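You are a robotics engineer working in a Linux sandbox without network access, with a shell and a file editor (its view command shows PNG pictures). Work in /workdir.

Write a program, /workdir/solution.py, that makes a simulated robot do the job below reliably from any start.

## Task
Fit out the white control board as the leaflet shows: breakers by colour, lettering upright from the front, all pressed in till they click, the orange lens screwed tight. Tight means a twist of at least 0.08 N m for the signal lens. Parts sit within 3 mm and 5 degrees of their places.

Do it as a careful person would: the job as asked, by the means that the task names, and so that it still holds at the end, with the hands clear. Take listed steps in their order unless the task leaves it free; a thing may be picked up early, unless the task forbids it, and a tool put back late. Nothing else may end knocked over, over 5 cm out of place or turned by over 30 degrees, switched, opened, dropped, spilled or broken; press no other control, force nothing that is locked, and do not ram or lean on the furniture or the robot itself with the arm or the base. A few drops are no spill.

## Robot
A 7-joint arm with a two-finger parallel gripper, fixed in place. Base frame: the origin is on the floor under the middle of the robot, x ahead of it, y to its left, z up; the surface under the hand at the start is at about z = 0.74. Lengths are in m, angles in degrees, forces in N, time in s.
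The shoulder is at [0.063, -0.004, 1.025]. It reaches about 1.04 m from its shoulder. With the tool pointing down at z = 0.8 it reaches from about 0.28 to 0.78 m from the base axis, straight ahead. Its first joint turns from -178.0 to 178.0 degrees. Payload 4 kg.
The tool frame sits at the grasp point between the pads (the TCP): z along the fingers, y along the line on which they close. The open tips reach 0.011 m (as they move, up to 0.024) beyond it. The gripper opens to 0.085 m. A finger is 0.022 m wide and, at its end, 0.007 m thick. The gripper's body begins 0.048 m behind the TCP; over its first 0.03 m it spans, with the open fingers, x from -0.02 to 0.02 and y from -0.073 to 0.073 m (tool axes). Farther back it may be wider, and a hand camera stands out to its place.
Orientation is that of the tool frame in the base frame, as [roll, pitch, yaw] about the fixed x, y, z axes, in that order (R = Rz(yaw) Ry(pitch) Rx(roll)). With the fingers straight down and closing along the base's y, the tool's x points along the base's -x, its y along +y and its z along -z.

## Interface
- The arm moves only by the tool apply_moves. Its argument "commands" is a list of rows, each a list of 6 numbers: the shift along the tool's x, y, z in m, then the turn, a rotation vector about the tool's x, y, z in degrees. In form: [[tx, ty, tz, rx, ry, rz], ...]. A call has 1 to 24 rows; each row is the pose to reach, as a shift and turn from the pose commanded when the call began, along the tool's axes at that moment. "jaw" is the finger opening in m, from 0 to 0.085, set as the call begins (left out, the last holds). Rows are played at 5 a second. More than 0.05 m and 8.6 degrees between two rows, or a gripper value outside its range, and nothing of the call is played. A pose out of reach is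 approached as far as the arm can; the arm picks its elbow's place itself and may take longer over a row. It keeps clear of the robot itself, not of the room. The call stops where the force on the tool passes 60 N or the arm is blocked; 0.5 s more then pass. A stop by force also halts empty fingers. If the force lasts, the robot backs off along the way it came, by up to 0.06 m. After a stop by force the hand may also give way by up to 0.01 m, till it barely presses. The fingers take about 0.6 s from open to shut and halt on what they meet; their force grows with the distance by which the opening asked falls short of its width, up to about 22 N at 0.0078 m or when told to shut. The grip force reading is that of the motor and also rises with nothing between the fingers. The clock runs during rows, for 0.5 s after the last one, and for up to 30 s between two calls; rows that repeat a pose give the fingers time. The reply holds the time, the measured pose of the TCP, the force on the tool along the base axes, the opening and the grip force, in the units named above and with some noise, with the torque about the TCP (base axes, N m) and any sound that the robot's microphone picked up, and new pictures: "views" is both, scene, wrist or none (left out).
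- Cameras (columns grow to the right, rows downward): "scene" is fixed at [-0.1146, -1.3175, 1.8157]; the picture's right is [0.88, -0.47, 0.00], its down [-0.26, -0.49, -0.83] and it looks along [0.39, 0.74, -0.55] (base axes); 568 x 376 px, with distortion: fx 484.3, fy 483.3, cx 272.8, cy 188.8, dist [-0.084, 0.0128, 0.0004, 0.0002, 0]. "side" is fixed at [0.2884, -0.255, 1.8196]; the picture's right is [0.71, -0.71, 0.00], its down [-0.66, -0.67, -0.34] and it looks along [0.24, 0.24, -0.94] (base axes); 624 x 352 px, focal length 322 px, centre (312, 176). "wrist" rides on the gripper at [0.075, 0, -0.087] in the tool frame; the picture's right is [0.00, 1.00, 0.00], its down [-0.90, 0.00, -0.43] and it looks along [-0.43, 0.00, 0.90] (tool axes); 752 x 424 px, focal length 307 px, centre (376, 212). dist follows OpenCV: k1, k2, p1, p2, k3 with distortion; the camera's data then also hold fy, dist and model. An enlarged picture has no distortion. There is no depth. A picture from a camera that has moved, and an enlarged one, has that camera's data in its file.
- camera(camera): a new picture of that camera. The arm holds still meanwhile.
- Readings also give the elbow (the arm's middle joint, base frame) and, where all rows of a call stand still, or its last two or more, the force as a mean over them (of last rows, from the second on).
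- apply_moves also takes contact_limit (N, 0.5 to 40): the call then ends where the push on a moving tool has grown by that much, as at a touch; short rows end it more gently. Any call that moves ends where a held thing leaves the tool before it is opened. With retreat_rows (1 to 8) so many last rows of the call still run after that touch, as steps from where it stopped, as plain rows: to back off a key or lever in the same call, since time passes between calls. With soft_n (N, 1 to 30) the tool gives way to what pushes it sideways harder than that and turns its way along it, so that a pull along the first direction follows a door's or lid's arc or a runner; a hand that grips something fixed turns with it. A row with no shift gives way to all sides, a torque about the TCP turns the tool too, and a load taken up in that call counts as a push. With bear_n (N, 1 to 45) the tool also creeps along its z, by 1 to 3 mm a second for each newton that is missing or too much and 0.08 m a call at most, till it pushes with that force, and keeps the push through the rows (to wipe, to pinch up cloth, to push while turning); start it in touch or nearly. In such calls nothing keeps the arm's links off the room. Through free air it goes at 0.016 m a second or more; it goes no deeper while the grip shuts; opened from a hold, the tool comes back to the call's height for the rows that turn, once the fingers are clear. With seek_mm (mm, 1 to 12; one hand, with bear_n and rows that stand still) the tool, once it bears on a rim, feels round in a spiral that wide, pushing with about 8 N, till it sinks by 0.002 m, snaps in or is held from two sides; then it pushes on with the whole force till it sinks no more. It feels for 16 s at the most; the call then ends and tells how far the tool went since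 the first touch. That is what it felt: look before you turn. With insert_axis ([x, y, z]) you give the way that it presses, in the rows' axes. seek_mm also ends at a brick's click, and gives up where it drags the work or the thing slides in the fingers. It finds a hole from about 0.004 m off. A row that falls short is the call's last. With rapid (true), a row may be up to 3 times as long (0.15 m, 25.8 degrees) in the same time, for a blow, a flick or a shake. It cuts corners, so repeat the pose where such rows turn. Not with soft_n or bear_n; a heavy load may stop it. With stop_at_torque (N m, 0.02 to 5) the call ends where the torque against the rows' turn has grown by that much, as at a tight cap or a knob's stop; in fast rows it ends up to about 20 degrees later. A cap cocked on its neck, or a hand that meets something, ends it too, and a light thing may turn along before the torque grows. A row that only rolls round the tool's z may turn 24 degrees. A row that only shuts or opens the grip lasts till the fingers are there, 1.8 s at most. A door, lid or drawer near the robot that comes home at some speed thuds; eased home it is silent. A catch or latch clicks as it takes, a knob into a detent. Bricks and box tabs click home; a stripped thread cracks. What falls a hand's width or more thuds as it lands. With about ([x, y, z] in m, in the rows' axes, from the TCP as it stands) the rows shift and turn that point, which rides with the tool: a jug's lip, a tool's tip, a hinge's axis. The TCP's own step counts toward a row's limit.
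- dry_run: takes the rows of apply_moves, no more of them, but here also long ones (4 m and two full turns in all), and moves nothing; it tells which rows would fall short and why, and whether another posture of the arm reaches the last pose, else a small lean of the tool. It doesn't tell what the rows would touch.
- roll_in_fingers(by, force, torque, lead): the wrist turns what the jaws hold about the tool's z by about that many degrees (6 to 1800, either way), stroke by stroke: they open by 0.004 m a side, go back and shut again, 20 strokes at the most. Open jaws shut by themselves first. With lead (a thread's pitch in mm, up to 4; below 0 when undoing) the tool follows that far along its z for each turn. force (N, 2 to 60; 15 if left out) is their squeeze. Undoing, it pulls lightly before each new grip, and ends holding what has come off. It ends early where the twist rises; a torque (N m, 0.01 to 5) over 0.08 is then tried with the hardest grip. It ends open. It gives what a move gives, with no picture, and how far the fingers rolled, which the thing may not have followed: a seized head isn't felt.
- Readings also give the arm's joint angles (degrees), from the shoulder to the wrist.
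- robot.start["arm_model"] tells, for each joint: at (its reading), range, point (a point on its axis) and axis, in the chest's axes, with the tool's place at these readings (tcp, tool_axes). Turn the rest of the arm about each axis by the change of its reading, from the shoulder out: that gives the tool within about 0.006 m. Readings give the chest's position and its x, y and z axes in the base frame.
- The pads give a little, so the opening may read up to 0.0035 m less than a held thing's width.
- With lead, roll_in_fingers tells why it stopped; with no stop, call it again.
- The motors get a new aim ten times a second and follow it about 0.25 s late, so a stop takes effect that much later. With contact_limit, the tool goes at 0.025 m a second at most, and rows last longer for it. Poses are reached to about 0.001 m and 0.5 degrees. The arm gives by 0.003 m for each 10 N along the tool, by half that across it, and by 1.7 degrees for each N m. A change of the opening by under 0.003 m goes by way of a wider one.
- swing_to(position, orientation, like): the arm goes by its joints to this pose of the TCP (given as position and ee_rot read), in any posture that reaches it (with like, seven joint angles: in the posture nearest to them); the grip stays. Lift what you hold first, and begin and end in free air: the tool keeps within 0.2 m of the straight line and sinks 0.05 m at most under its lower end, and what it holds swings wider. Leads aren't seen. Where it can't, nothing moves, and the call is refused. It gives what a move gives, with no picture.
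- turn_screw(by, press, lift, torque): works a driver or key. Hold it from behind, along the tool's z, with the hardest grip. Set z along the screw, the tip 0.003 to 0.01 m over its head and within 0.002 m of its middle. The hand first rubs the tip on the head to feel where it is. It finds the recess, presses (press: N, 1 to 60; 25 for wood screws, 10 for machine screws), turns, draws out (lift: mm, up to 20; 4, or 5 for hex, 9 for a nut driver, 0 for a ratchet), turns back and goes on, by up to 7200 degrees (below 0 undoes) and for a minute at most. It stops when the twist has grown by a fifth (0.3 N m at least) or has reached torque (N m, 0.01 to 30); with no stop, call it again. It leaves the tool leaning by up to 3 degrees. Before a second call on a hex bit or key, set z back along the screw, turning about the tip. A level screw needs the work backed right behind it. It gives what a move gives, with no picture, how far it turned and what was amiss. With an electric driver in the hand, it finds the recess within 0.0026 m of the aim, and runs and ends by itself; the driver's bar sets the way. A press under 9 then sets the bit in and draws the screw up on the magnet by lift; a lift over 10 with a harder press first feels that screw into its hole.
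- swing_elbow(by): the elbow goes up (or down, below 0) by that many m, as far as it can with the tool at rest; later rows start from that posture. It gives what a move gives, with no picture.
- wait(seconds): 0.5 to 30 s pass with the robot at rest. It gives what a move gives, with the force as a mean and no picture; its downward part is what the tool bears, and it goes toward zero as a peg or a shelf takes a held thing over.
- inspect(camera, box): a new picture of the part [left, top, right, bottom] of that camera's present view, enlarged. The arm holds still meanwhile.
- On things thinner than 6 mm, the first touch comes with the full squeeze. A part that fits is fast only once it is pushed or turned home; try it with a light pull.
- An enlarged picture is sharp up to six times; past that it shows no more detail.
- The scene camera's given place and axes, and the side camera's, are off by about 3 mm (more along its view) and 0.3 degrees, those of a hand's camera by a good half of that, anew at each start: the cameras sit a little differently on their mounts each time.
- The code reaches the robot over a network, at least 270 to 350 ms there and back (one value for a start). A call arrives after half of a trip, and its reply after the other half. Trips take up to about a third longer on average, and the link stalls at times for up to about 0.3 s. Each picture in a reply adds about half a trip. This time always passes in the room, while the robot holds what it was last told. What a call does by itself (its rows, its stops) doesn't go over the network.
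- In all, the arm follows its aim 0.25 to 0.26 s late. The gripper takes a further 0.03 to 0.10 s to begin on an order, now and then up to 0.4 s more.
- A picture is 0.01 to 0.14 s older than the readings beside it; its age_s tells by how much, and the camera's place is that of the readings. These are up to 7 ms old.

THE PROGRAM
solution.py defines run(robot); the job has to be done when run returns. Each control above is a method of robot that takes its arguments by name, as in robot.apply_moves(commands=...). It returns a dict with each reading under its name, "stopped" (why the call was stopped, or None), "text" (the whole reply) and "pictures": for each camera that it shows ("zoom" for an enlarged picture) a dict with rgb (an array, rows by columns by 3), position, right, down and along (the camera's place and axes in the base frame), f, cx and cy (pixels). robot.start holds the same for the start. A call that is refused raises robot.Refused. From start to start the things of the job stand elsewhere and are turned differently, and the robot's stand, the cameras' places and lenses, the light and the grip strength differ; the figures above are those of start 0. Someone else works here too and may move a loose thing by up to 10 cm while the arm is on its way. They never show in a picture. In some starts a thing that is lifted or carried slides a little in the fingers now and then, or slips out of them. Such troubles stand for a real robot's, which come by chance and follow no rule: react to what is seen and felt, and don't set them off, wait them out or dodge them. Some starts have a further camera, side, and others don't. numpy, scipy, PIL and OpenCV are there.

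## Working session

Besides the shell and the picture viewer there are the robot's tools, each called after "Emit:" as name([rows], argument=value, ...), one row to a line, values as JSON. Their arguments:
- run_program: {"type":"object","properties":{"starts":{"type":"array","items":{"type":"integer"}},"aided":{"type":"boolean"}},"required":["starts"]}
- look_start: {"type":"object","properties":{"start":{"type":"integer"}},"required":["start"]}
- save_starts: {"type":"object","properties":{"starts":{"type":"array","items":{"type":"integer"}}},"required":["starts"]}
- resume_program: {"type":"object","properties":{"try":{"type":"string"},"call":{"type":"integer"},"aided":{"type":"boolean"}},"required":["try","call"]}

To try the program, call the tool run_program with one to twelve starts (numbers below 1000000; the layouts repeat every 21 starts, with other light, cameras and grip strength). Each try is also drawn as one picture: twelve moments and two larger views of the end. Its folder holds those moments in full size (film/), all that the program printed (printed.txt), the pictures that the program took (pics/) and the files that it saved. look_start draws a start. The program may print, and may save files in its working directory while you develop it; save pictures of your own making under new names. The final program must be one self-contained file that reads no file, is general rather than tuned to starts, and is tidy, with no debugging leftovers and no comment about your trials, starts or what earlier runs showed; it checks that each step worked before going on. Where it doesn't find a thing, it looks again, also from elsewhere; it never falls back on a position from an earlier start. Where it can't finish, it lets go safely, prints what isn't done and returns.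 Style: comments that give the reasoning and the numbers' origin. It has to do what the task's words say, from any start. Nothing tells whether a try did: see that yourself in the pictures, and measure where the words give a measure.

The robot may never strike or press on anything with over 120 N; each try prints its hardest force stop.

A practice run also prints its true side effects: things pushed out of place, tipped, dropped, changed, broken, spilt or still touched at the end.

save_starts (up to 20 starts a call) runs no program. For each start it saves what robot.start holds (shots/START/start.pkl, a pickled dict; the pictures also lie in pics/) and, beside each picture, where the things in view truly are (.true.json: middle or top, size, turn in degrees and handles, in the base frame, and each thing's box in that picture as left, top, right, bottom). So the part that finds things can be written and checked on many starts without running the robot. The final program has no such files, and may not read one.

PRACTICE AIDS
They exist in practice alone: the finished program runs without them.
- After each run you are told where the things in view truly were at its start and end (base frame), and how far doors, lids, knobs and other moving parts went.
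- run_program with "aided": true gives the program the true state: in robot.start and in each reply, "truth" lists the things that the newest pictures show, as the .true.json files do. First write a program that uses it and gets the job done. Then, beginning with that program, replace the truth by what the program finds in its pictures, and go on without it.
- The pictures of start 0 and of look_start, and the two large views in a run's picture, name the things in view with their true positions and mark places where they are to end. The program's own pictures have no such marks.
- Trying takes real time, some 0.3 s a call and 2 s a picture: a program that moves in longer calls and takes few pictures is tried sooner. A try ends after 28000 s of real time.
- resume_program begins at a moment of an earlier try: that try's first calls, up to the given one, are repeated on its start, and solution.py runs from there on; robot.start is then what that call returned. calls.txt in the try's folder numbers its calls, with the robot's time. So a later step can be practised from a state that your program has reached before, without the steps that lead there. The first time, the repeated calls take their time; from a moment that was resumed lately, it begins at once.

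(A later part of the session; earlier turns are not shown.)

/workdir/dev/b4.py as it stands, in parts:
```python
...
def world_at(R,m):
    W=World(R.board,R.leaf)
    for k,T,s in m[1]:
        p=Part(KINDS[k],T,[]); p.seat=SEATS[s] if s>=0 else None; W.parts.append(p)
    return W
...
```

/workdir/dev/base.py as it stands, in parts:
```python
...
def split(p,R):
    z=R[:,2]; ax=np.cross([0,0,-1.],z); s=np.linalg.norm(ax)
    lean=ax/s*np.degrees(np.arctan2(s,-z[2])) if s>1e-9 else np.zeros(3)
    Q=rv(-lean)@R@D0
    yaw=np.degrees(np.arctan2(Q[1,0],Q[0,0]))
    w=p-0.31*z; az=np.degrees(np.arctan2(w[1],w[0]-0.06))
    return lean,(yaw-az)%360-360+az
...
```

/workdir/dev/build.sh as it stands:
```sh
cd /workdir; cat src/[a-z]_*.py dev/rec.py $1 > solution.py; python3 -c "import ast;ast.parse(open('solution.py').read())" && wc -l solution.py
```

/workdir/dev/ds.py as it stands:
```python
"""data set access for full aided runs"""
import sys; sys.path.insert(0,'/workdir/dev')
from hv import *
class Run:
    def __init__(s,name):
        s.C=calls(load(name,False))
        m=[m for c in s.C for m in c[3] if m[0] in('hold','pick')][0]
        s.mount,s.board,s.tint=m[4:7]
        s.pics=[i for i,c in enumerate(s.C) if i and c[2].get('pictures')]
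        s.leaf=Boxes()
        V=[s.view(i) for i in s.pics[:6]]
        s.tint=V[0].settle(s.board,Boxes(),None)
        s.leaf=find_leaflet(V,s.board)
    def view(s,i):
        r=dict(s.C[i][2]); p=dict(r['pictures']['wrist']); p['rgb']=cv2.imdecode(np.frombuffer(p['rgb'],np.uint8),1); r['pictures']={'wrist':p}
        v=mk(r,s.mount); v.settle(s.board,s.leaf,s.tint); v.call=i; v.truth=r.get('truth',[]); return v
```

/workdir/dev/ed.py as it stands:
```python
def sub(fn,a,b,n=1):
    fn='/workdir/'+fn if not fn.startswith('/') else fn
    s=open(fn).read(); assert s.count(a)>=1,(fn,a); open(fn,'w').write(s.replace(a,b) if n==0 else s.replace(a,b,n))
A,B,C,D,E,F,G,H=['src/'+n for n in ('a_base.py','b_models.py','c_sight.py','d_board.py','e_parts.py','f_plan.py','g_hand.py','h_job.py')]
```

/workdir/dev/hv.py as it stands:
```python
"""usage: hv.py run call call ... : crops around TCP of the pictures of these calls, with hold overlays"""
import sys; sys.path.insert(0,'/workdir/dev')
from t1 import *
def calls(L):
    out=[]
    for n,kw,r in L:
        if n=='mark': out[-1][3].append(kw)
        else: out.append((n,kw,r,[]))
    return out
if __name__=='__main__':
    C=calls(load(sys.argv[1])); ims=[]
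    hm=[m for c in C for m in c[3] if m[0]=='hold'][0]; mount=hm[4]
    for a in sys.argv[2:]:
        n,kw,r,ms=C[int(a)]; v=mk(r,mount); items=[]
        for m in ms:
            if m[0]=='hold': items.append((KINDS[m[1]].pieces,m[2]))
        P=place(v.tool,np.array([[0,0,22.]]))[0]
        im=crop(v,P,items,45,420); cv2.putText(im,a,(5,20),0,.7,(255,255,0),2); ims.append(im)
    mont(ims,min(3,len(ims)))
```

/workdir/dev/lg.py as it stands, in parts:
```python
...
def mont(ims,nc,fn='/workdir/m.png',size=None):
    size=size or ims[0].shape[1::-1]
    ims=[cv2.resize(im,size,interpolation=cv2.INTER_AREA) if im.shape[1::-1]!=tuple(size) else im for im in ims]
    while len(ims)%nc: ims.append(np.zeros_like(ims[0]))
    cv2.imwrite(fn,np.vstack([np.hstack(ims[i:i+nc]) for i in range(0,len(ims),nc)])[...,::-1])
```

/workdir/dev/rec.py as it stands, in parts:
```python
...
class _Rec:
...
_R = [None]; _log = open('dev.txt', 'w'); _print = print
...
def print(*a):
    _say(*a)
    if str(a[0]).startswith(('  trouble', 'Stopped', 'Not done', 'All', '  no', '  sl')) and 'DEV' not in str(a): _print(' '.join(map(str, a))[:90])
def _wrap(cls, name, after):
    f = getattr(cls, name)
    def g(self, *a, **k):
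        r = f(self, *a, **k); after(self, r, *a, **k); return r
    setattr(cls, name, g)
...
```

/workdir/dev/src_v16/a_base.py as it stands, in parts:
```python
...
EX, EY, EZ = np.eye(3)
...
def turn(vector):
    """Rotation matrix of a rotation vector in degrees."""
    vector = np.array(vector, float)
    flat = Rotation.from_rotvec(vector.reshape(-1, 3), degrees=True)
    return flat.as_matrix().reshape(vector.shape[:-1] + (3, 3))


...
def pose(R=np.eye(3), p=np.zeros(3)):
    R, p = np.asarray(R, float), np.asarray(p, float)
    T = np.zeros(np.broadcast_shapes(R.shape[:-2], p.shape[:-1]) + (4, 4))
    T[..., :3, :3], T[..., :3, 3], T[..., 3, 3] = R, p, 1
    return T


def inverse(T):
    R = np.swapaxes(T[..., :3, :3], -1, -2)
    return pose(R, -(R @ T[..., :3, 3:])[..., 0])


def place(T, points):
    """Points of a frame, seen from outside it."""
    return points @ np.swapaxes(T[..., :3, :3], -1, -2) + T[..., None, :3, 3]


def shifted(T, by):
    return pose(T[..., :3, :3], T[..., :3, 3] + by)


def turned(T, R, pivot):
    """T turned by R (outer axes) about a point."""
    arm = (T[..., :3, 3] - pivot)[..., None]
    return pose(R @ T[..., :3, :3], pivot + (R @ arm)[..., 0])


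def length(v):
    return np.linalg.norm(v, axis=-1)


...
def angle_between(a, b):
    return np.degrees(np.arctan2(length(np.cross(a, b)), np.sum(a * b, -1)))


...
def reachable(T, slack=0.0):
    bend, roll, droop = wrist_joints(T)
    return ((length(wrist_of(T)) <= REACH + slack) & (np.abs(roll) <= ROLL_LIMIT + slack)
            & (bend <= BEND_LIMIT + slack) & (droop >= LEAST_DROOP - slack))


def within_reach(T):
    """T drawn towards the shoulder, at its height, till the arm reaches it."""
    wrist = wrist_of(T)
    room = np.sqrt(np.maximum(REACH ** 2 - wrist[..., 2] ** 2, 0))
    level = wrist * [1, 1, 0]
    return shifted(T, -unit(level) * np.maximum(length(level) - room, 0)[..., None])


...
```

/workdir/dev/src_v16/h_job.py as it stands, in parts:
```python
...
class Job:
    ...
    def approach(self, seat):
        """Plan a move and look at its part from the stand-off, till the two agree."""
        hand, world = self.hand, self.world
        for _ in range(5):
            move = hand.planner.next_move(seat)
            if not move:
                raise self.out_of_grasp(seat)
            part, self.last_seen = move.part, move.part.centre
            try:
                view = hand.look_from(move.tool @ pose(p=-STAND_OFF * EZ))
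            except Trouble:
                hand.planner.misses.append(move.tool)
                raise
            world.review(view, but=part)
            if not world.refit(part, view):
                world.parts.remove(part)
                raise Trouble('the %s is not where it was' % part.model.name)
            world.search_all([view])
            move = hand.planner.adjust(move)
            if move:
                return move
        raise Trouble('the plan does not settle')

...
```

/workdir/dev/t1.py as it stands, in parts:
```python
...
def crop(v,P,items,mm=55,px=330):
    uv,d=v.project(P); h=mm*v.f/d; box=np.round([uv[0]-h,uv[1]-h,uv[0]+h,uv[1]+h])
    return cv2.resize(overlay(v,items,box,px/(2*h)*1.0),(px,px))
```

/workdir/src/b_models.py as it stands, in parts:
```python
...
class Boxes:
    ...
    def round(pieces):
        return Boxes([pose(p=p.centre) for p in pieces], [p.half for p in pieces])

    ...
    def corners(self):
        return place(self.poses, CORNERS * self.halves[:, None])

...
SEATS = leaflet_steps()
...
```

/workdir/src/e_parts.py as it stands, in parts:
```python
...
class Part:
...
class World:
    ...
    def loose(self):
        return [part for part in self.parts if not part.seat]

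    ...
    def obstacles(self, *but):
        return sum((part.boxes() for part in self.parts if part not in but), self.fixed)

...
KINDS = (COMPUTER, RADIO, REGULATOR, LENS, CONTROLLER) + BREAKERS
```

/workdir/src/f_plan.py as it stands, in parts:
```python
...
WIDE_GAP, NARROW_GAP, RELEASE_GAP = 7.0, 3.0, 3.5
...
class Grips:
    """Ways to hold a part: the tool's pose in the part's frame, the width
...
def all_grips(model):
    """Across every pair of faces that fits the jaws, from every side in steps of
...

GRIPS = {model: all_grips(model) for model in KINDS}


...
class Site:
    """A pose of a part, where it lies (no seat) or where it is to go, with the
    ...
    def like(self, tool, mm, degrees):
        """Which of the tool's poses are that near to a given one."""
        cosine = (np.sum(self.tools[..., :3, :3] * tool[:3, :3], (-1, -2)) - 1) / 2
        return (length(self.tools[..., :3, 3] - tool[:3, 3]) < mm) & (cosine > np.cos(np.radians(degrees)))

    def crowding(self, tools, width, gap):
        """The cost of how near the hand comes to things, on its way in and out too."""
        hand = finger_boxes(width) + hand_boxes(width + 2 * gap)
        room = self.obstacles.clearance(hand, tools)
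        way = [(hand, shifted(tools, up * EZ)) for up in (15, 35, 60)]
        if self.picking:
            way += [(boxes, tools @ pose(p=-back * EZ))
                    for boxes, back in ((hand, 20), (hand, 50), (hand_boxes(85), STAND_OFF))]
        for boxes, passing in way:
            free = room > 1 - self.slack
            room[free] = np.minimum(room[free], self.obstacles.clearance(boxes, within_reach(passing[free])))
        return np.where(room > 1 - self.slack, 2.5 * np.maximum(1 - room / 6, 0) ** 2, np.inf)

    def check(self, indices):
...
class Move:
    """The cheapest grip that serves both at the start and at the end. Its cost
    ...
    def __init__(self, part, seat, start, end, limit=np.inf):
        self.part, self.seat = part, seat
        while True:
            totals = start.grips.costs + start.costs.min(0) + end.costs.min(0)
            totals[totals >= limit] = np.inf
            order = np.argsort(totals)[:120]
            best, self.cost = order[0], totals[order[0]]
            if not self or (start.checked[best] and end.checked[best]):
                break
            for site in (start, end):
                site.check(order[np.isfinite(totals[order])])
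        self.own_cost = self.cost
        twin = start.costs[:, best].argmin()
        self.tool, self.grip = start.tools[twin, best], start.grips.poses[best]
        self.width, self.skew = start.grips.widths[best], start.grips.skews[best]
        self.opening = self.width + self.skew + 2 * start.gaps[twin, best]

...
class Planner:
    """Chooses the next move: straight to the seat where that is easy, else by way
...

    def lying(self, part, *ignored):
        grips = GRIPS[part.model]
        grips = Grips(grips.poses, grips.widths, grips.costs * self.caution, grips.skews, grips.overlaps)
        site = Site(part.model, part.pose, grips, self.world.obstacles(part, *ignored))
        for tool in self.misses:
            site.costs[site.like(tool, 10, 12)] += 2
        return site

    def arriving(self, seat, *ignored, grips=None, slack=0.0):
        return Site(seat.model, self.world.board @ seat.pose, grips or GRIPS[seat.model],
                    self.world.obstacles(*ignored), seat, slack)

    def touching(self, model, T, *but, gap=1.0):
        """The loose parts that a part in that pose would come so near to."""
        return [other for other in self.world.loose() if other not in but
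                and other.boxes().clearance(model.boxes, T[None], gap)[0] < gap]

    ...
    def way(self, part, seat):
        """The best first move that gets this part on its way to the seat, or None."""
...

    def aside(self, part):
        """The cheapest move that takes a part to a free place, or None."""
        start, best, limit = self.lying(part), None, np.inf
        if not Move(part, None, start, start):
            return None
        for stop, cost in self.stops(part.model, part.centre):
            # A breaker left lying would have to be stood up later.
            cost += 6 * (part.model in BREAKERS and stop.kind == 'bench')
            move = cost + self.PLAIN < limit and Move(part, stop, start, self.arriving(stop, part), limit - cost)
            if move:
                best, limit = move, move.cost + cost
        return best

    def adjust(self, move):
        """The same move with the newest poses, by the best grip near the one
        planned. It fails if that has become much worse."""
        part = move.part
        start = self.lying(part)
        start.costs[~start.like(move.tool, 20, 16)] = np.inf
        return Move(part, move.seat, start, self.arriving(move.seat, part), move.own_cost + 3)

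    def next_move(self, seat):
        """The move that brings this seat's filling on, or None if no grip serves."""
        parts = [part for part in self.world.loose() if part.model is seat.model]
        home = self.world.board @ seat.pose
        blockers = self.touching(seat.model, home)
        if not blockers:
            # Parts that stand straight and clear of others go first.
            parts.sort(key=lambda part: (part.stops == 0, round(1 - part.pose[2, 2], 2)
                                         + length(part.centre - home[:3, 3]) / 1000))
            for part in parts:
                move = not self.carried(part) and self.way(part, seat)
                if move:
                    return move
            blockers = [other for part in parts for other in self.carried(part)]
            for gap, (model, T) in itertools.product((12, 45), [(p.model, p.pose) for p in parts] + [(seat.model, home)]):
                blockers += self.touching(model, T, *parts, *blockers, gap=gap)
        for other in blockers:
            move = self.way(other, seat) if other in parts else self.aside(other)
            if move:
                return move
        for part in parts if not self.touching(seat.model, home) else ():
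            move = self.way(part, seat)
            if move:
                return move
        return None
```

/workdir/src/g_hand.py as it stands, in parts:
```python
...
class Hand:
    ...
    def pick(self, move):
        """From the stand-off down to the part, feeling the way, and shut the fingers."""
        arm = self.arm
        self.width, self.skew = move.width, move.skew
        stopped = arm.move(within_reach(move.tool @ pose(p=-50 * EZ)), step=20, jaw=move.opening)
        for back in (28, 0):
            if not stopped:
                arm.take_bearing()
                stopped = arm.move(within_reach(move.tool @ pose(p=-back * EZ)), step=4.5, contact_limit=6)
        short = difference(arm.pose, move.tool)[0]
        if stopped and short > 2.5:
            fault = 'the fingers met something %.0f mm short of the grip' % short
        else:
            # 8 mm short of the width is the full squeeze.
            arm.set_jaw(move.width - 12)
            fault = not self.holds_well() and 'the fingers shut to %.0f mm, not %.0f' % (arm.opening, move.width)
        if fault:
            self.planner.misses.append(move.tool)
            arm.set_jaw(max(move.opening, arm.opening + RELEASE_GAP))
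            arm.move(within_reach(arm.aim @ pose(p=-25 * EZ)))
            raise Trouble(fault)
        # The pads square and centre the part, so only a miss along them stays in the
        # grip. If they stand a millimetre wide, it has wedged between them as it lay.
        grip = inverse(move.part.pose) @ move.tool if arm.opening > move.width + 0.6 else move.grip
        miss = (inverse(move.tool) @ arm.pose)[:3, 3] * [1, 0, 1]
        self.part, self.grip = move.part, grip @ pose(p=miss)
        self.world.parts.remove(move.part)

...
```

Emit:
run_program(starts=[79,80,81,82,83,84], aided=true)

```text
start 79: the program ran to its end; ended at 1091 s after 473 calls; force stops 0; side effects: none; picture: runs/021_start79/film.png
truly, at the start (base frame, m): orange breaker middle [0.512, 0.345, 0.77], turned -90.0 degrees; green breaker middle [0.512, -0.165, 0.77], turned -90.0 degrees; yellow breaker middle [0.549, 0.457, 0.756], turned 176.0 degrees; orange breaker middle [0.512, -0.205, 0.77], turned -90.0 degrees; orange breaker middle [0.512, 0.425, 0.77], turned -90.0 degrees; yellow breaker middle [0.512, -0.245, 0.77], turned -90.0 degrees; green breaker middle [0.512, 0.385, 0.77], turned -90.0 degrees; orange breaker middle [0.512, -0.125, 0.77], turned -90.0 degrees; speed controller middle [0.643, 0.499, 0.763], turned -140.0 degrees; speed controller middle [0.596, 0.366, 0.763], turned -68.0 degrees; speed controller middle [0.428, 0.015, 0.752], turned -44.0 degrees; speed controller middle [0.524, -0.326, 0.758], turned -105.0 degrees; robot computer middle [0.748, 0.394, 0.763], turned -45.0 degrees; voltage regulator middle [0.424, -0.128, 0.75], turned 87.0 degrees; robot radio middle [0.607, -0.333, 0.75], turned 148.0 degrees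; signal lens middle [0.716, -0.25, 0.77], turned 92.0 degrees
truly, at the end (base frame, m): orange breaker middle [0.55, 0.149, 0.791], turned 90.0 degrees; green breaker middle [0.61, 0.123, 0.791], turned -90.0 degrees; yellow breaker middle [0.55, 0.123, 0.791], turned 90.0 degrees; orange breaker middle [0.55, 0.071, 0.791], turned -90.0 degrees; orange breaker middle [0.61, 0.071, 0.791], turned -90.0 degrees; yellow breaker middle [0.61, 0.097, 0.791], turned 89.0 degrees; green breaker middle [0.55, 0.097, 0.791], turned -90.0 degrees; orange breaker middle [0.61, 0.149, 0.791], turned -90.0 degrees; speed controller middle [0.546, 0.232, 0.772], turned -90.0 degrees; speed controller middle [0.612, 0.232, 0.772], turned -90.0 degrees; speed controller middle [0.612, -0.012, 0.772], turned -90.0 degrees; speed controller middle [0.546, -0.012, 0.772], turned -90.0 degrees; robot computer middle [0.706, 0.232, 0.772], turned -90.0 degrees; voltage regulator middle [0.706, 0.142, 0.77], turned -90.0 degrees; robot radio middle [0.706, 0.058, 0.77], turned -90.0 degrees; signal lens middle [0.706, -0.033, 0.79], turned -100.0 degrees
  trouble: the computer is not where it was
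  trouble: the fingers shut to 18 mm, not 30
All 16 parts are in.
calls 474 sim 1091 real 1396 cpu 102

start 80: the program ran to its end; ended at 960 s after 425 calls; force stops 0; side effects: none; picture: runs/021_start80/film.png
truly, at the start (base frame, m): orange breaker middle [0.512, 0.245, 0.77], turned -90.0 degrees; green breaker middle [0.512, -0.265, 0.77], turned -90.0 degrees; yellow breaker middle [0.512, 0.365, 0.77], turned -90.0 degrees; orange breaker middle [0.512, -0.305, 0.77], turned -90.0 degrees; orange breaker middle [0.512, 0.325, 0.77], turned -90.0 degrees; yellow breaker middle [0.512, -0.345, 0.77], turned -90.0 degrees; green breaker middle [0.512, 0.285, 0.77], turned -90.0 degrees; orange breaker middle [0.512, -0.225, 0.77], turned -90.0 degrees; speed controller middle [0.663, 0.326, 0.763], turned -174.0 degrees; speed controller middle [0.413, 0.247, 0.752], turned -92.0 degrees; speed controller middle [0.465, -0.408, 0.759], turned 115.0 degrees; speed controller middle [0.713, -0.267, 0.763], turned -174.0 degrees; robot computer middle [0.759, 0.291, 0.763], turned 10.0 degrees; voltage regulator middle [0.555, -0.431, 0.75], turned 66.0 degrees; robot radio middle [0.811, -0.294, 0.75], turned -22.0 degrees; signal lens middle [0.693, -0.336, 0.77], turned -66.0 degrees
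truly, at the end (base frame, m): orange breaker middle [0.55, 0.049, 0.791], turned -90.0 degrees; green breaker middle [0.61, 0.023, 0.791], turned -90.0 degrees; yellow breaker middle [0.61, -0.003, 0.791], turned -90.0 degrees; orange breaker middle [0.55, -0.029, 0.791], turned 90.0 degrees; orange breaker middle [0.61, -0.029, 0.791], turned -90.0 degrees; yellow breaker middle [0.55, 0.023, 0.791], turned -90.0 degrees; green breaker middle [0.55, -0.003, 0.791], turned 90.0 degrees; orange breaker middle [0.61, 0.049, 0.791], turned -90.0 degrees; speed controller middle [0.612, 0.132, 0.772], turned -90.0 degrees; speed controller middle [0.546, 0.132, 0.772], turned -90.0 degrees; speed controller middle [0.546, -0.112, 0.772], turned 90.0 degrees; speed controller middle [0.612, -0.112, 0.772], turned -90.0 degrees; robot computer middle [0.706, 0.132, 0.772], turned -90.0 degrees; voltage regulator middle [0.706, 0.042, 0.77], turned -90.0 degrees; robot radio middle [0.706, -0.042, 0.77], turned -90.0 degrees; signal lens middle [0.706, -0.133, 0.79], turned 115.0 degrees
  trouble: the fingers shut to 22 mm, not 34
  trouble: stopped in row 7: the held thing left the tool; the commanded pose is now the m
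All 16 parts are in.
calls 426 sim 959 real 1243 cpu 74

start 81: the program ran to its end; ended at 985 s after 430 calls; force stops 0; side effects: none; picture: runs/021_start81/film.png
truly, at the start (base frame, m): orange breaker middle [0.415, 0.168, 0.745], turned -175.0 degrees; green breaker middle [0.512, -0.365, 0.77], turned -90.0 degrees; yellow breaker middle [0.512, 0.265, 0.77], turned -90.0 degrees; orange breaker middle [0.512, -0.405, 0.77], turned -90.0 degrees; orange breaker middle [0.512, 0.225, 0.77], turned -90.0 degrees; yellow breaker middle [0.512, -0.445, 0.77], turned -90.0 degrees; green breaker middle [0.512, 0.185, 0.77], turned -90.0 degrees; orange breaker middle [0.512, -0.325, 0.77], turned -90.0 degrees; speed controller middle [0.58, 0.17, 0.763], turned -86.0 degrees; speed controller middle [0.612, 0.289, 0.763], turned -12.0 degrees; speed controller middle [0.42, -0.379, 0.752], turned 91.0 degrees; speed controller middle [0.569, -0.349, 0.763], turned 65.0 degrees; robot computer middle [0.718, 0.213, 0.763], turned 5.0 degrees; voltage regulator middle [0.751, -0.417, 0.761], turned 45.0 degrees; robot radio middle [0.529, -0.53, 0.756], turned -127.0 degrees; signal lens middle [0.64, -0.445, 0.77], turned -90.0 degrees
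truly, at the end (base frame, m): orange breaker middle [0.55, -0.051, 0.791], turned 90.0 degrees; green breaker middle [0.61, -0.077, 0.791], turned -90.0 degrees; yellow breaker middle [0.61, -0.103, 0.791], turned -90.0 degrees; orange breaker middle [0.61, -0.129, 0.791], turned -90.0 degrees; orange breaker middle [0.61, -0.051, 0.791], turned -90.0 degrees; yellow breaker middle [0.55, -0.077, 0.791], turned -90.0 degrees; green breaker middle [0.55, -0.103, 0.791], turned -90.0 degrees; orange breaker middle [0.55, -0.129, 0.791], turned -90.0 degrees; speed controller middle [0.612, 0.032, 0.772], turned -90.0 degrees; speed controller middle [0.546, 0.032, 0.772], turned -90.0 degrees; speed controller middle [0.546, -0.212, 0.772], turned 90.0 degrees; speed controller middle [0.612, -0.212, 0.772], turned 90.0 degrees; robot computer middle [0.706, 0.032, 0.772], turned -90.0 degrees; voltage regulator middle [0.706, -0.058, 0.77], turned -90.0 degrees; robot radio middle [0.706, -0.142, 0.77], turned -90.0 degrees; signal lens middle [0.706, -0.233, 0.79], turned 39.0 degrees
  trouble: no grip reaches it
All 16 parts are in.
calls 431 sim 984 real 1181 cpu 73

start 82: the program ran to its end; ended at 1034 s after 437 calls; force stops 0; side effects: none; picture: runs/021_start82/film.png
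truly, at the start (base frame, m): orange breaker middle [0.512, 0.145, 0.77], turned -90.0 degrees; green breaker middle [0.512, -0.365, 0.77], turned -90.0 degrees; yellow breaker middle [0.512, 0.265, 0.77], turned -90.0 degrees; orange breaker middle [0.512, -0.405, 0.77], turned -90.0 degrees; orange breaker middle [0.512, 0.225, 0.77], turned -90.0 degrees; yellow breaker middle [0.512, -0.445, 0.77], turned -90.0 degrees; green breaker middle [0.512, 0.185, 0.77], turned -90.0 degrees; orange breaker middle [0.512, -0.325, 0.77], turned -90.0 degrees; speed controller middle [0.702, 0.287, 0.763], turned -144.0 degrees; speed controller middle [0.436, 0.185, 0.752], turned -59.0 degrees; speed controller middle [0.711, -0.519, 0.758], turned 35.0 degrees; speed controller middle [0.534, -0.544, 0.752], turned -49.0 degrees; robot computer middle [0.591, 0.297, 0.763], turned 32.0 degrees; voltage regulator middle [0.789, -0.372, 0.75], turned 88.0 degrees; robot radio middle [0.638, -0.325, 0.761], turned 91.0 degrees; signal lens middle [0.64, -0.445, 0.77], turned -90.0 degrees
truly, at the end (base frame, m): orange breaker middle [0.55, -0.051, 0.791], turned -90.0 degrees; green breaker middle [0.61, -0.077, 0.791], turned -90.0 degrees; yellow breaker middle [0.61, -0.103, 0.791], turned -90.0 degrees; orange breaker middle [0.584, -0.164, 0.768], turned -57.0 degrees; orange breaker middle [0.61, -0.129, 0.791], turned -90.0 degrees; yellow breaker middle [0.55, -0.077, 0.791], turned -90.0 degrees; green breaker middle [0.55, -0.103, 0.791], turned -90.0 degrees; orange breaker middle [0.61, -0.051, 0.791], turned -90.0 degrees; speed controller middle [0.546, 0.032, 0.772], turned -90.0 degrees; speed controller middle [0.612, 0.032, 0.772], turned -90.0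 degrees; speed controller middle [0.546, -0.212, 0.772], turned -90.0 degrees; speed controller middle [0.612, -0.212, 0.772], turned -90.0 degrees; robot computer middle [0.706, 0.032, 0.772], turned -90.0 degrees; voltage regulator middle [0.706, -0.058, 0.77], turned -90.0 degrees; robot radio middle [0.706, -0.142, 0.77], turned -90.0 degrees; signal lens middle [0.706, -0.233, 0.79], turned 11.0 degrees
  trouble: the fingers shut to 20 mm, not 32
  trouble: no grip reaches it
  sliding the orange breaker
  trouble: neither a grip nor a fingertip reaches it
  sliding the orange breaker
  trouble: neither a grip nor a fingertip reaches it
  sliding the orange breaker
  trouble: neither a grip nor a fingertip reaches it
  sliding the orange breaker
  trouble: neither a grip nor a fingertip reaches it
  sliding the orange breaker
  trouble: neither a grip nor a fingertip reaches it
  the seat 11 FAILED
Not done: orange breaker for the slot at (-30, -39)
calls 438 sim 1034 real 1313 cpu 83

start 83: the program ran to its end; ended at 1058 s after 450 calls; force stops 0; side effects: none; picture: runs/021_start83/film.png
truly, at the start (base frame, m): orange breaker middle [0.519, 0.165, 0.756], turned 126.0 degrees; green breaker middle [0.512, -0.315, 0.77], turned -90.0 degrees; yellow breaker middle [0.512, 0.315, 0.77], turned -90.0 degrees; orange breaker middle [0.512, -0.355, 0.77], turned -90.0 degrees; orange breaker middle [0.512, 0.275, 0.77], turned -90.0 degrees; yellow breaker middle [0.512, -0.395, 0.77], turned -90.0 degrees; green breaker middle [0.512, 0.235, 0.77], turned -90.0 degrees; orange breaker middle [0.512, -0.275, 0.77], turned -90.0 degrees; speed controller middle [0.581, 0.353, 0.763], turned 22.0 degrees; speed controller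 middle [0.7, 0.193, 0.763], turned -69.0 degrees; speed controller middle [0.431, -0.246, 0.752], turned -47.0 degrees; speed controller middle [0.801, -0.356, 0.752], turned -100.0 degrees; robot computer middle [0.422, 0.18, 0.758], turned -42.0 degrees; voltage regulator middle [0.601, -0.465, 0.756], turned 40.0 degrees; robot radio middle [0.792, -0.457, 0.757], turned -75.0 degrees; signal lens middle [0.64, -0.395, 0.77], turned -90.0 degrees
truly, at the end (base frame, m): orange breaker middle [0.55, -0.001, 0.791], turned 90.0 degrees; green breaker middle [0.61, -0.027, 0.791], turned -90.0 degrees; yellow breaker middle [0.61, -0.053, 0.791], turned -89.0 degrees; orange breaker middle [0.55, -0.079, 0.791], turned 90.0 degrees; orange breaker middle [0.61, -0.001, 0.791], turned -90.0 degrees; yellow breaker middle [0.55, -0.027, 0.791], turned 90.0 degrees; green breaker middle [0.55, -0.053, 0.791], turned -91.0 degrees; orange breaker middle [0.61, -0.079, 0.791], turned -90.0 degrees; speed controller middle [0.546, 0.082, 0.772], turned 90.0 degrees; speed controller middle [0.612, 0.082, 0.772], turned -90.0 degrees; speed controller middle [0.613, -0.162, 0.772], turned -90.0 degrees; speed controller middle [0.547, -0.162, 0.772], turned 90.0 degrees; robot computer middle [0.706, 0.082, 0.772], turned -90.0 degrees; voltage regulator middle [0.706, -0.008, 0.77], turned -90.0 degrees; robot radio middle [0.706, -0.092, 0.77], turned -90.0 degrees; signal lens middle [0.707, -0.183, 0.79], turned 90.0 degrees
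  trouble: the wrist cannot bend that way
All 16 parts are in.
calls 451 sim 1058 real 1372 cpu 84

start 84: the program ran to its end; ended at 1072 s after 416 calls; force stops 0; side effects: none; picture: runs/021_start84/film.png
truly, at the start (base frame, m): orange breaker middle [0.512, 0.245, 0.77], turned -90.0 degrees; green breaker middle [0.512, -0.265, 0.77], turned -90.0 degrees; yellow breaker middle [0.512, 0.365, 0.77], turned -90.0 degrees; orange breaker middle [0.512, -0.305, 0.77], turned -90.0 degrees; orange breaker middle [0.512, 0.325, 0.77], turned -90.0 degrees; yellow breaker middle [0.512, -0.345, 0.77], turned -90.0 degrees; green breaker middle [0.512, 0.285, 0.77], turned -90.0 degrees; orange breaker middle [0.512, -0.225, 0.77], turned -90.0 degrees; speed controller middle [0.58, 0.362, 0.763], turned 11.0 degrees; speed controller middle [0.613, 0.283, 0.763], turned -4.0 degrees; speed controller middle [0.665, -0.421, 0.758], turned -79.0 degrees; speed controller middle [0.758, -0.368, 0.763], turned 1.0 degrees; robot computer middle [0.683, 0.381, 0.763], turned -143.0 degrees; voltage regulator middle [0.474, -0.401, 0.757], turned 179.0 degrees; robot radio middle [0.748, -0.265, 0.761], turned -63.0 degrees; signal lens middle [0.665, -0.333, 0.77], turned 16.0 degrees
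truly, at the end (base frame, m): orange breaker middle [0.55, 0.049, 0.791], turned -89.0 degrees; green breaker middle [0.61, 0.023, 0.791], turned -90.0 degrees; yellow breaker middle [0.61, -0.003, 0.791], turned -90.0 degrees; orange breaker middle [0.573, -0.087, 0.777], turned -15.0 degrees; orange breaker middle [0.61, -0.029, 0.791], turned -90.0 degrees; yellow breaker middle [0.55, 0.023, 0.791], turned 90.0 degrees; green breaker middle [0.41, 0.106, 0.755], turned -32.0 degrees; orange breaker middle [0.61, 0.049, 0.791], turned -90.0 degrees; speed controller middle [0.546, 0.132, 0.772], turned 90.0 degrees; speed controller middle [0.612, 0.132, 0.772], turned 90.0 degrees; speed controller middle [0.546, -0.112, 0.772], turned -90.0 degrees; speed controller middle [0.612, -0.112, 0.772], turned -90.0 degrees; robot computer middle [0.706, 0.132, 0.772], turned -90.0 degrees; voltage regulator middle [0.706, 0.042, 0.77], turned -91.0 degrees; robot radio middle [0.706, -0.042, 0.77], turned -90.0 degrees; signal lens middle [0.706, -0.133, 0.79], turned -168.0 degrees
  trouble: no grip reaches it
  sliding the orange breaker
  trouble: neither a grip nor a fingertip reaches it
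  sliding the orange breaker
  trouble: neither a grip nor a fingertip reaches it
  sliding the orange breaker
  trouble: neither a grip nor a fingertip reaches it
  sliding the orange breaker
  trouble: neither a grip nor a fingertip reaches it
  sliding the orange breaker
  trouble: neither a grip nor a fingertip reaches it
  the seat 11 FAILED
  trouble: the wrist cannot bend that way
  trouble: the wrist cannot bend that way
  trouble: the wrist cannot bend that way
  trouble: the wrist cannot bend that way
  trouble: no way within reach
  the seat 13 FAILED
Not done: orange breaker for the slot at (-30, -39)
Not done: green breaker for the slot at (-30, -13)
calls 417 sim 1072 real 1259 cpu 107
```

```bash
cd /workdir/dev; for s in 82 84; do grep "found\|trouble\|refit orange\|refit green" ../runs/021_start$s/dev.txt | awk -v s=$s '{n=substr($1,2)+0; if(n>(s==82?290:285) && n<(s==82?330:375)) print}' | sed 's/  */ /g; s/\[ /[/g; s/ \]/]/g' | cut -c1-150 | head -$((s==82?8:26)); echo; done; tail -1 ../runs/021_start84/dev.txt >/dev/null; python - <<'E'
from ds import *
ims=[]
for s,P,cs in(('82',(584,-164,768),None),('84',(573,-87,777),None),('84',(410,106,755),None)):
    R=Run(s); P=np.array(P,float); print(P-R.board[:3,3])
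    k=[i for i in R.pics if any(length(np.array(t['centre'])*1e3-P)<2 for t in R.C[i][2].get('truth',[])) and R.C[i][2]['opening']>.083]
    for c in k[:2]+k[-1:]:
        v=R.view(c); im=crop(v,P,[],60,330); cv2.putText(im,'%s:%d'%(s,c),(5,20),0,.7,(255,255,0),2); ims.append(im)
mont(ims,3)
E
```

```text
[292 699] trouble: neither a grip nor a fingertip reaches it
[295 708] refit green breaker True [-0.1 0.2 -0.1 0.3 -0. -0.2] 3 [3.17, 0.76, 0.93, 0.45] at [-67.9 275.3 15.1] tilt 0
[304 726] trouble: DEV drop green breaker at [-52. 231. 101.]
[308 736] found green breaker [-14.1 187.4 4.9] tilt 90 2
[309 742] refit green breaker True [-0.1 -0. -0.1 0. -0.1 0.1] 3 [2.43, 0.54, 0.8, 0.45] at [-68.1 -275.2 15.1] tilt 0
[324 772] refit green breaker True [-0.2 -0.4 -1.9 -23.9 -0.7 -1.] 3 [4.24, 0.8, 0.98, 0.0] at [-14.2 186.9 3.] tilt 91

[292 731] refit green breaker True [-1.1 0. -1. 0.1 3.7 0.2] 3 [3.47, 0.73, 0.96, 0.0] at [-123.4 83.7 -8.1] tilt 90
[301 748] trouble: DEV drop green breaker at [-126. 77. 90.]
[305 759] found green breaker [-125. 154.9 -5.] tilt 91 1
[306 766] refit green breaker True [0.1 0.3 -2.8 -12.3 164. -0.4] 2 [2.25, 0.55, 0.91, 0.0] at [-124.9 155.3 -7.8] tilt 89
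[307 773] refit green breaker True [0.1 0. -0.1 0.5 -1.7 -0.4] 3 [2.75, 0.73, 0.94, 0.0] at [-124.8 155.3 -8.] tilt 89
[319 798] trouble: the wrist cannot bend that way
[321 804] refit green breaker True [1.8 -0.6 -0. 0. -0. -2.4] 1 [2.11, 0.63, 0.85, 0.25] at [-168.2 99.4 -4.] tilt 90
[322 809] refit green breaker True [-0.2 -0.1 0. -0. 0. -0.2] 2 [2.34, 0.69, 0.94, 0.0] at [-168.4 99.3 -4.] tilt 90
[323 813] refit green breaker True [0.2 0.5 2.3 5.5 -9. 2.8] 1 [1.7, 0.55, 1.0, 0.0] at [-168.2 99.8 -1.7] tilt 81
[329 839] refit orange breaker True [0.2 -0.1 0.1 0.7 -0.3 -0.6] 3 [0.77, 0.51, 1.0, 0.0] at [-5.4 -97.9 14.6] tilt 158
[329 839] refit green breaker True [-0.5 -1.3 -2.5 -5.6 8.9 -1.7] 2 [2.78, 0.83, 1.0, 0.25] at [-168.7 98.5 -4.2] tilt 90
[329 839] trouble: the wrist cannot bend that way
[331 845] refit green breaker True [0.3 0.6 0.1 0. 0. 0.] 3 [2.2, 0.67, 0.84, 0.25] at [-168.3 99.1 -4.1] tilt 90
[332 851] refit green breaker True [-0.1 -0.1 -0. -0. 0. -0.3] 3 [2.47, 0.77, 0.93, 0.0] at [-168.4 99. -4.1] tilt 90
[332 851] trouble: the wrist cannot bend that way
[334 859] refit green breaker True [0. 0. 0.1 0. 0. -0.5] 3 [2.1, 0.65, 0.99, 0.0] at [-168.4 99. -4.] tilt 90
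[335 864] refit green breaker True [-0. 0.1 -0. -0. -0. -0.2] 3 [2.4, 0.71, 0.98, 0.0] at [-168.4 99.1 -4.] tilt 90
[335 864] trouble: the wrist cannot bend that way
[337 872] refit green breaker True [0.1 0. -0. 0. 0. -0.1] 3 [2.13, 0.65, 0.85, 0.25] at [-168.3 99.1 -4.] tilt 90
[338 877] refit green breaker True [0. -0.1 0. -0. -0. -0.] 3 [2.53, 0.81, 0.97, 0.0] at [-168.3 99.1 -4.] tilt 90
[339 880] refit green breaker True [-1.2 -0.4 -0. 0. 0. 4.4] 1 [1.64, 0.42, 0.98, 0.25] at [-169.5 98.6 -4.] tilt 90
[346 906] trouble: no way within reach
[357 926] trouble: DEV drop yellow breaker at [-43. -269. 99.]
[361 936] found yellow breaker [-33.9 -319.3 0.6] tilt 109 2

[  4.11 -73.87   8.39]
[ -7.37 -97.03  18.38]
[-170.37   95.97   -3.62]
```

View /workdir/m.png

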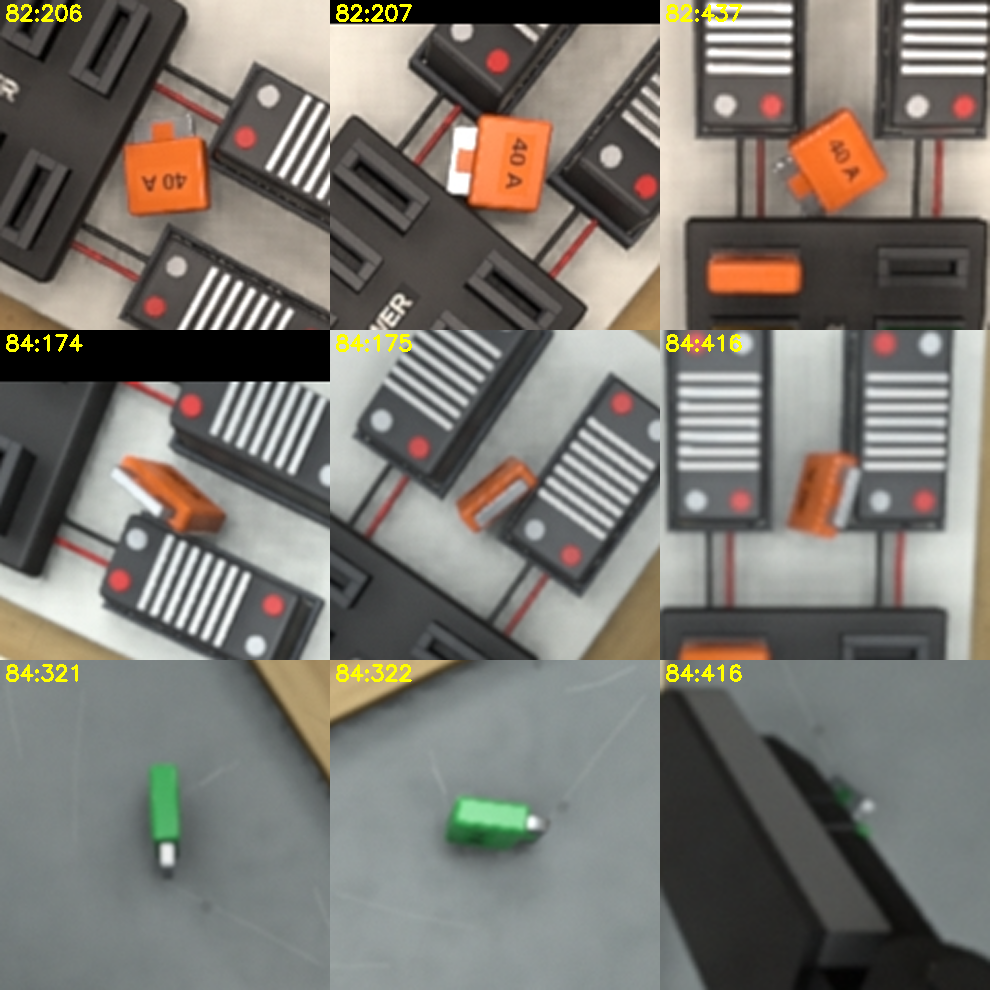

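```bash
cd /workdir/dev; python - <<'E'
from ed import *
sub(F,"""GRIPS = {model: all_grips(model) for model in KINDS}
""",'''def rough_grips(model, plain):
    """Plain grips turned about the fingers, so that the pads meet the part's
    corners. They only serve to get it out of a gap where no plain grip fits."""
    chosen = np.nonzero(plain.skews == 0)[0][::3]
    rows = []
    for angle in (-45, -30, -15, 0, 15, 30, 45):
        T = turned(plain.poses[chosen], turn(angle * plain.poses[chosen, :3, 2]), np.zeros(3))
        across = place(inverse(T), model.cloud)[..., 1]
        T = T @ pose(p=np.outer((across.min(1) + across.max(1)) / 2, EY))
        widths = plain.widths[chosen]
        skews = 2 * np.round((np.ptp(across, axis=1) - widths) / 2)
        fits = (skews >= 0) & (widths + skews <= 85 - 2 * WIDE_GAP)
        rows.append([column[fits] for column in (
            T, widths, plain.costs[chosen] + abs(angle) / 10, skews, plain.overlaps[chosen])])
    return Grips(*map(np.concatenate, zip(*rows)))


GRIPS = {model: all_grips(model) for model in KINDS}
''')
sub(F,"""        for boxes, passing in way:
            free = room > 1 - self.slack
""","""        for boxes, passing in way:
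            # Routes join these ways up to 50 mm higher still.
            room[~reachable(within_reach(shifted(passing, 50 * EZ)), 7)] = -np.inf
            free = room > 1 - self.slack
""")
sub(F,'''    def lying(self, part, *ignored):
        grips = GRIPS[part.model]
        grips = Grips(grips.poses, grips.widths, grips.costs * self.caution, grips.skews, grips.overlaps)
        site = Site(part.model, part.pose, grips, self.world.obstacles(part, *ignored))
        for tool in self.misses:
            site.costs[site.like(tool, 10, 12)] += 2
        return site
''','''    def lying(self, part, *ignored, grips=None):
        site = Site(part.model, part.pose, grips or GRIPS[part.model], self.world.obstacles(part, *ignored))
        site.costs += (self.caution - 1) * site.grips.costs
        for tool, cost in self.misses:
            site.costs[site.like(tool, 10, 12)] += cost
            site.costs[site.like(tool, 25, 20)] += cost / 3
        return site
''')
sub(F,'''    def aside(self, part):
        """The cheapest move that takes a part to a free place, or None."""
        start, best, limit = self.lying(part), None, np.inf
''','''    def aside(self, part, grips=None):
        """The cheapest move that takes a part to a free place, or None."""
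        start, best, limit = self.lying(part, grips=grips), None, np.inf
''')
sub(F,"""            move = cost + self.PLAIN < limit and Move(part, stop, start, self.arriving(stop, part), limit - cost)
            if move:
                best, limit = move, move.cost + cost
""","""            if cost + self.PLAIN < limit and not (grips and stop.kind == 'holder'):
                move = Move(part, stop, start, self.arriving(stop, part, grips=grips), limit - cost)
                if move:
                    best, limit = move, move.cost + cost
""")
sub(F,"""        start = self.lying(part)
        start.costs[~start.like(move.tool, 20, 16)] = np.inf
        return Move(part, move.seat, start, self.arriving(move.seat, part), move.own_cost + 3)
""","""        start = self.lying(part, grips=move.grips)
        start.costs[~start.like(move.tool, 20, 16)] = np.inf
        return Move(part, move.seat, start, self.arriving(move.seat, part, grips=move.grips), move.own_cost + 3)
""")
sub(F,"""        self.part, self.seat = part, seat
        while True:""","""        self.part, self.seat, self.grips = part, seat, start.grips
        while True:""")
sub(F,"""        for part in parts if not self.touching(seat.model, home) else ():
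            move = self.way(part, seat)
            if move:
                return move
        return None
""","""        in_seat = self.touching(seat.model, home)
        for part in parts if not in_seat else ():
            move = self.way(part, seat)
            if move:
                return move
        for part in in_seat or parts:
            move = self.aside(part, rough_grips(part.model, GRIPS[part.model]))
            if move:
                return move
        return None
""")
sub(G,"self.planner.misses.append(move.tool)","self.planner.misses.append((move.tool, 1.5))")
sub(H,"hand.planner.misses.append(move.tool)","hand.planner.misses.append((move.tool, 9))")
E
cat > t16.py <<'E'
"""planner on the world at a call: t16.py start call seat"""
from b4 import *
for a in sys.argv[1:]:
    s,c,k=a.split(':'); R=Run(s); m=[m for call in R.C[:int(c)+1] for m in call[3] if m[0]=='world'][-1]
    W=world_at(R,m); P=Planner(W); seat=SEATS[int(k)]; t0=time.time()
    for p in W.loose():
        if p.model is seat.model: print(' part',p.centre-W.board[:3,3],'tilt %.0f'%angle_between(p.pose[:3,2],EZ))
    mv=P.next_move(seat)
    print(a,mv and (str(mv.seat),'tilt %.0f'%angle_between(mv.seat.pose[:3,2],EZ),'cost %.1f'%mv.own_cost,mv.width,mv.skew,mv.opening,'lean %.0f'%angle_between(mv.tool[:3,2],-EZ),len(mv.grips.poses)),'%.0fs'%(time.time()-t0))
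E
python t16.py 82:291:11 84:280:11 84:331:13; grep -n "seat 11\|seat 13" ../runs/021_start8[24]/dev.txt | cut -c1-80
```

```text
 part [  0.04 -75.66  11.44] tilt 104
82:291:11 ('orange breaker for the bench at (-170, -100)', 'tilt 90', 'cost 12.5', np.float64(34.0), np.float64(8.0), np.float64(56.0), 'lean 18', 36974) 4s
 part [ -5.61 -97.87  14.52] tilt 158
84:280:11 ('orange breaker for the bench at (10, -240)', 'tilt 180', 'cost 4.5', np.float64(30.0), np.float64(2.0), np.float64(46.0), 'lean 14', 36974) 3s
 part [-168.66   98.53   -4.19] tilt 90
84:331:13 ('green breaker for the bench at (-170, 100)', 'tilt 90', 'cost 2.1', np.float64(10.0), np.float64(0.0), np.float64(24.0), 'lean 0', 16492) 3s
```

```bash
cd /workdir/dev; cat > x_resume.py <<'E'
def _seat_truth(w, r, *a):
    for seat in SEATS:
        T = w.board @ seat.pose; m = seat.model
        mid = place(T, np.array([[0, 0, (m.top + m.foot) / 2]]))[0]
        if any(length(1e3 * np.array(t['centre']) - mid) < 2.5 and t.get('tilt') == 0 for t in _R[0].truth or []):
            p = Part(m, T, []); p.seat = seat; w.parts.append(p)
    print('  no of seated', len(w.parts))
_keep0 = _Rec._keep
def _keep1(s, name, kw, r):
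    old = s.truth or []; q = _keep0(s, name, kw, r)
    if s._n < 12 and r.get('truth'): s.truth = old + r['truth']
    return q
_Rec._keep = _keep1
_wrap(World, '__init__', _seat_truth)
E
bash build.sh dev/x_resume.py; tail -3 ../runs/021_start82/calls.txt | cut -c1-100;  tail -2 ../runs/021_start84/calls.txt | cut -c1-100
```

```text
2441 solution.py
435 1025.9 s apply_moves
436 1029.8 s apply_moves
437 1033.6 s apply_moves
415 1067.6 s apply_moves
416 1071.5 s apply_moves
```

Emit:
resume_program(try="021_start84", call=416, aided=true)

```text
start 84: the program ran to its end; ended at 1449 s after 129 calls; force stops 0; side effects: none; picture: runs/022_start84/film.png
truly, at the start (base frame, m): orange breaker middle [0.512, 0.245, 0.77], turned -90.0 degrees; green breaker middle [0.512, -0.265, 0.77], turned -90.0 degrees; yellow breaker middle [0.512, 0.365, 0.77], turned -90.0 degrees; orange breaker middle [0.512, -0.305, 0.77], turned -90.0 degrees; orange breaker middle [0.512, 0.325, 0.77], turned -90.0 degrees; yellow breaker middle [0.512, -0.345, 0.77], turned -90.0 degrees; green breaker middle [0.512, 0.285, 0.77], turned -90.0 degrees; orange breaker middle [0.512, -0.225, 0.77], turned -90.0 degrees; speed controller middle [0.58, 0.362, 0.763], turned 11.0 degrees; speed controller middle [0.613, 0.283, 0.763], turned -4.0 degrees; speed controller middle [0.665, -0.421, 0.758], turned -79.0 degrees; speed controller middle [0.758, -0.368, 0.763], turned 1.0 degrees; robot computer middle [0.683, 0.381, 0.763], turned -143.0 degrees; voltage regulator middle [0.474, -0.401, 0.757], turned 179.0 degrees; robot radio middle [0.748, -0.265, 0.761], turned -63.0 degrees; signal lens middle [0.665, -0.333, 0.77], turned 16.0 degrees
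truly, at the end (base frame, m): orange breaker middle [0.55, 0.049, 0.791], turned -89.0 degrees; green breaker middle [0.61, 0.023, 0.791], turned -90.0 degrees; yellow breaker middle [0.61, -0.003, 0.791], turned -90.0 degrees; orange breaker middle [0.55, -0.029, 0.791], turned -90.0 degrees; orange breaker middle [0.61, -0.029, 0.791], turned -90.0 degrees; yellow breaker middle [0.55, 0.023, 0.791], turned 90.0 degrees; green breaker middle [0.55, -0.003, 0.791], turned 90.0 degrees; orange breaker middle [0.61, 0.049, 0.791], turned -90.0 degrees; speed controller middle [0.546, 0.132, 0.772], turned 90.0 degrees; speed controller middle [0.612, 0.132, 0.772], turned 90.0 degrees; speed controller middle [0.546, -0.112, 0.772], turned -90.0 degrees; speed controller middle [0.612, -0.112, 0.772], turned -90.0 degrees; robot computer middle [0.706, 0.132, 0.772], turned -90.0 degrees; voltage regulator middle [0.706, 0.042, 0.77], turned -91.0 degrees; robot radio middle [0.706, -0.042, 0.77], turned -90.0 degrees; signal lens middle [0.706, -0.133, 0.79], turned -168.0 degrees
  no of seated 14
  trouble: it does not go in
All 16 parts are in.
calls 130 sim 1449 real 462 cpu 29
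```

Emit:
resume_program(try="021_start82", call=437, aided=true)

```text
start 82: the program ran to its end; ended at 1195 s after 59 calls; force stops 0; side effects: none; picture: runs/023_start82/film.png
truly, at the start (base frame, m): orange breaker middle [0.512, 0.145, 0.77], turned -90.0 degrees; green breaker middle [0.512, -0.365, 0.77], turned -90.0 degrees; yellow breaker middle [0.512, 0.265, 0.77], turned -90.0 degrees; orange breaker middle [0.512, -0.405, 0.77], turned -90.0 degrees; orange breaker middle [0.512, 0.225, 0.77], turned -90.0 degrees; yellow breaker middle [0.512, -0.445, 0.77], turned -90.0 degrees; green breaker middle [0.512, 0.185, 0.77], turned -90.0 degrees; orange breaker middle [0.512, -0.325, 0.77], turned -90.0 degrees; speed controller middle [0.702, 0.287, 0.763], turned -144.0 degrees; speed controller middle [0.436, 0.185, 0.752], turned -59.0 degrees; speed controller middle [0.711, -0.519, 0.758], turned 35.0 degrees; speed controller middle [0.534, -0.544, 0.752], turned -49.0 degrees; robot computer middle [0.591, 0.297, 0.763], turned 32.0 degrees; voltage regulator middle [0.789, -0.372, 0.75], turned 88.0 degrees; robot radio middle [0.638, -0.325, 0.761], turned 91.0 degrees; signal lens middle [0.64, -0.445, 0.77], turned -90.0 degrees
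truly, at the end (base frame, m): orange breaker middle [0.55, -0.051, 0.791], turned -90.0 degrees; green breaker middle [0.61, -0.077, 0.791], turned -90.0 degrees; yellow breaker middle [0.61, -0.103, 0.791], turned -90.0 degrees; orange breaker middle [0.55, -0.129, 0.791], turned 90.0 degrees; orange breaker middle [0.61, -0.129, 0.791], turned -90.0 degrees; yellow breaker middle [0.55, -0.077, 0.791], turned -90.0 degrees; green breaker middle [0.55, -0.103, 0.791], turned -90.0 degrees; orange breaker middle [0.61, -0.051, 0.791], turned -90.0 degrees; speed controller middle [0.546, 0.032, 0.772], turned -90.0 degrees; speed controller middle [0.612, 0.032, 0.772], turned -90.0 degrees; speed controller middle [0.546, -0.212, 0.772], turned -90.0 degrees; speed controller middle [0.612, -0.212, 0.771], turned -90.0 degrees; robot computer middle [0.706, 0.032, 0.772], turned -90.0 degrees; voltage regulator middle [0.706, -0.058, 0.77], turned -90.0 degrees; robot radio middle [0.706, -0.142, 0.77], turned -90.0 degrees; signal lens middle [0.706, -0.233, 0.79], turned 11.0 degrees
  no of seated 15
  trouble: no grip reaches it
  trouble: the fingers shut to 26 mm, not 34
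All 16 parts are in.
calls 60 sim 1195 real 199 cpu 17
```

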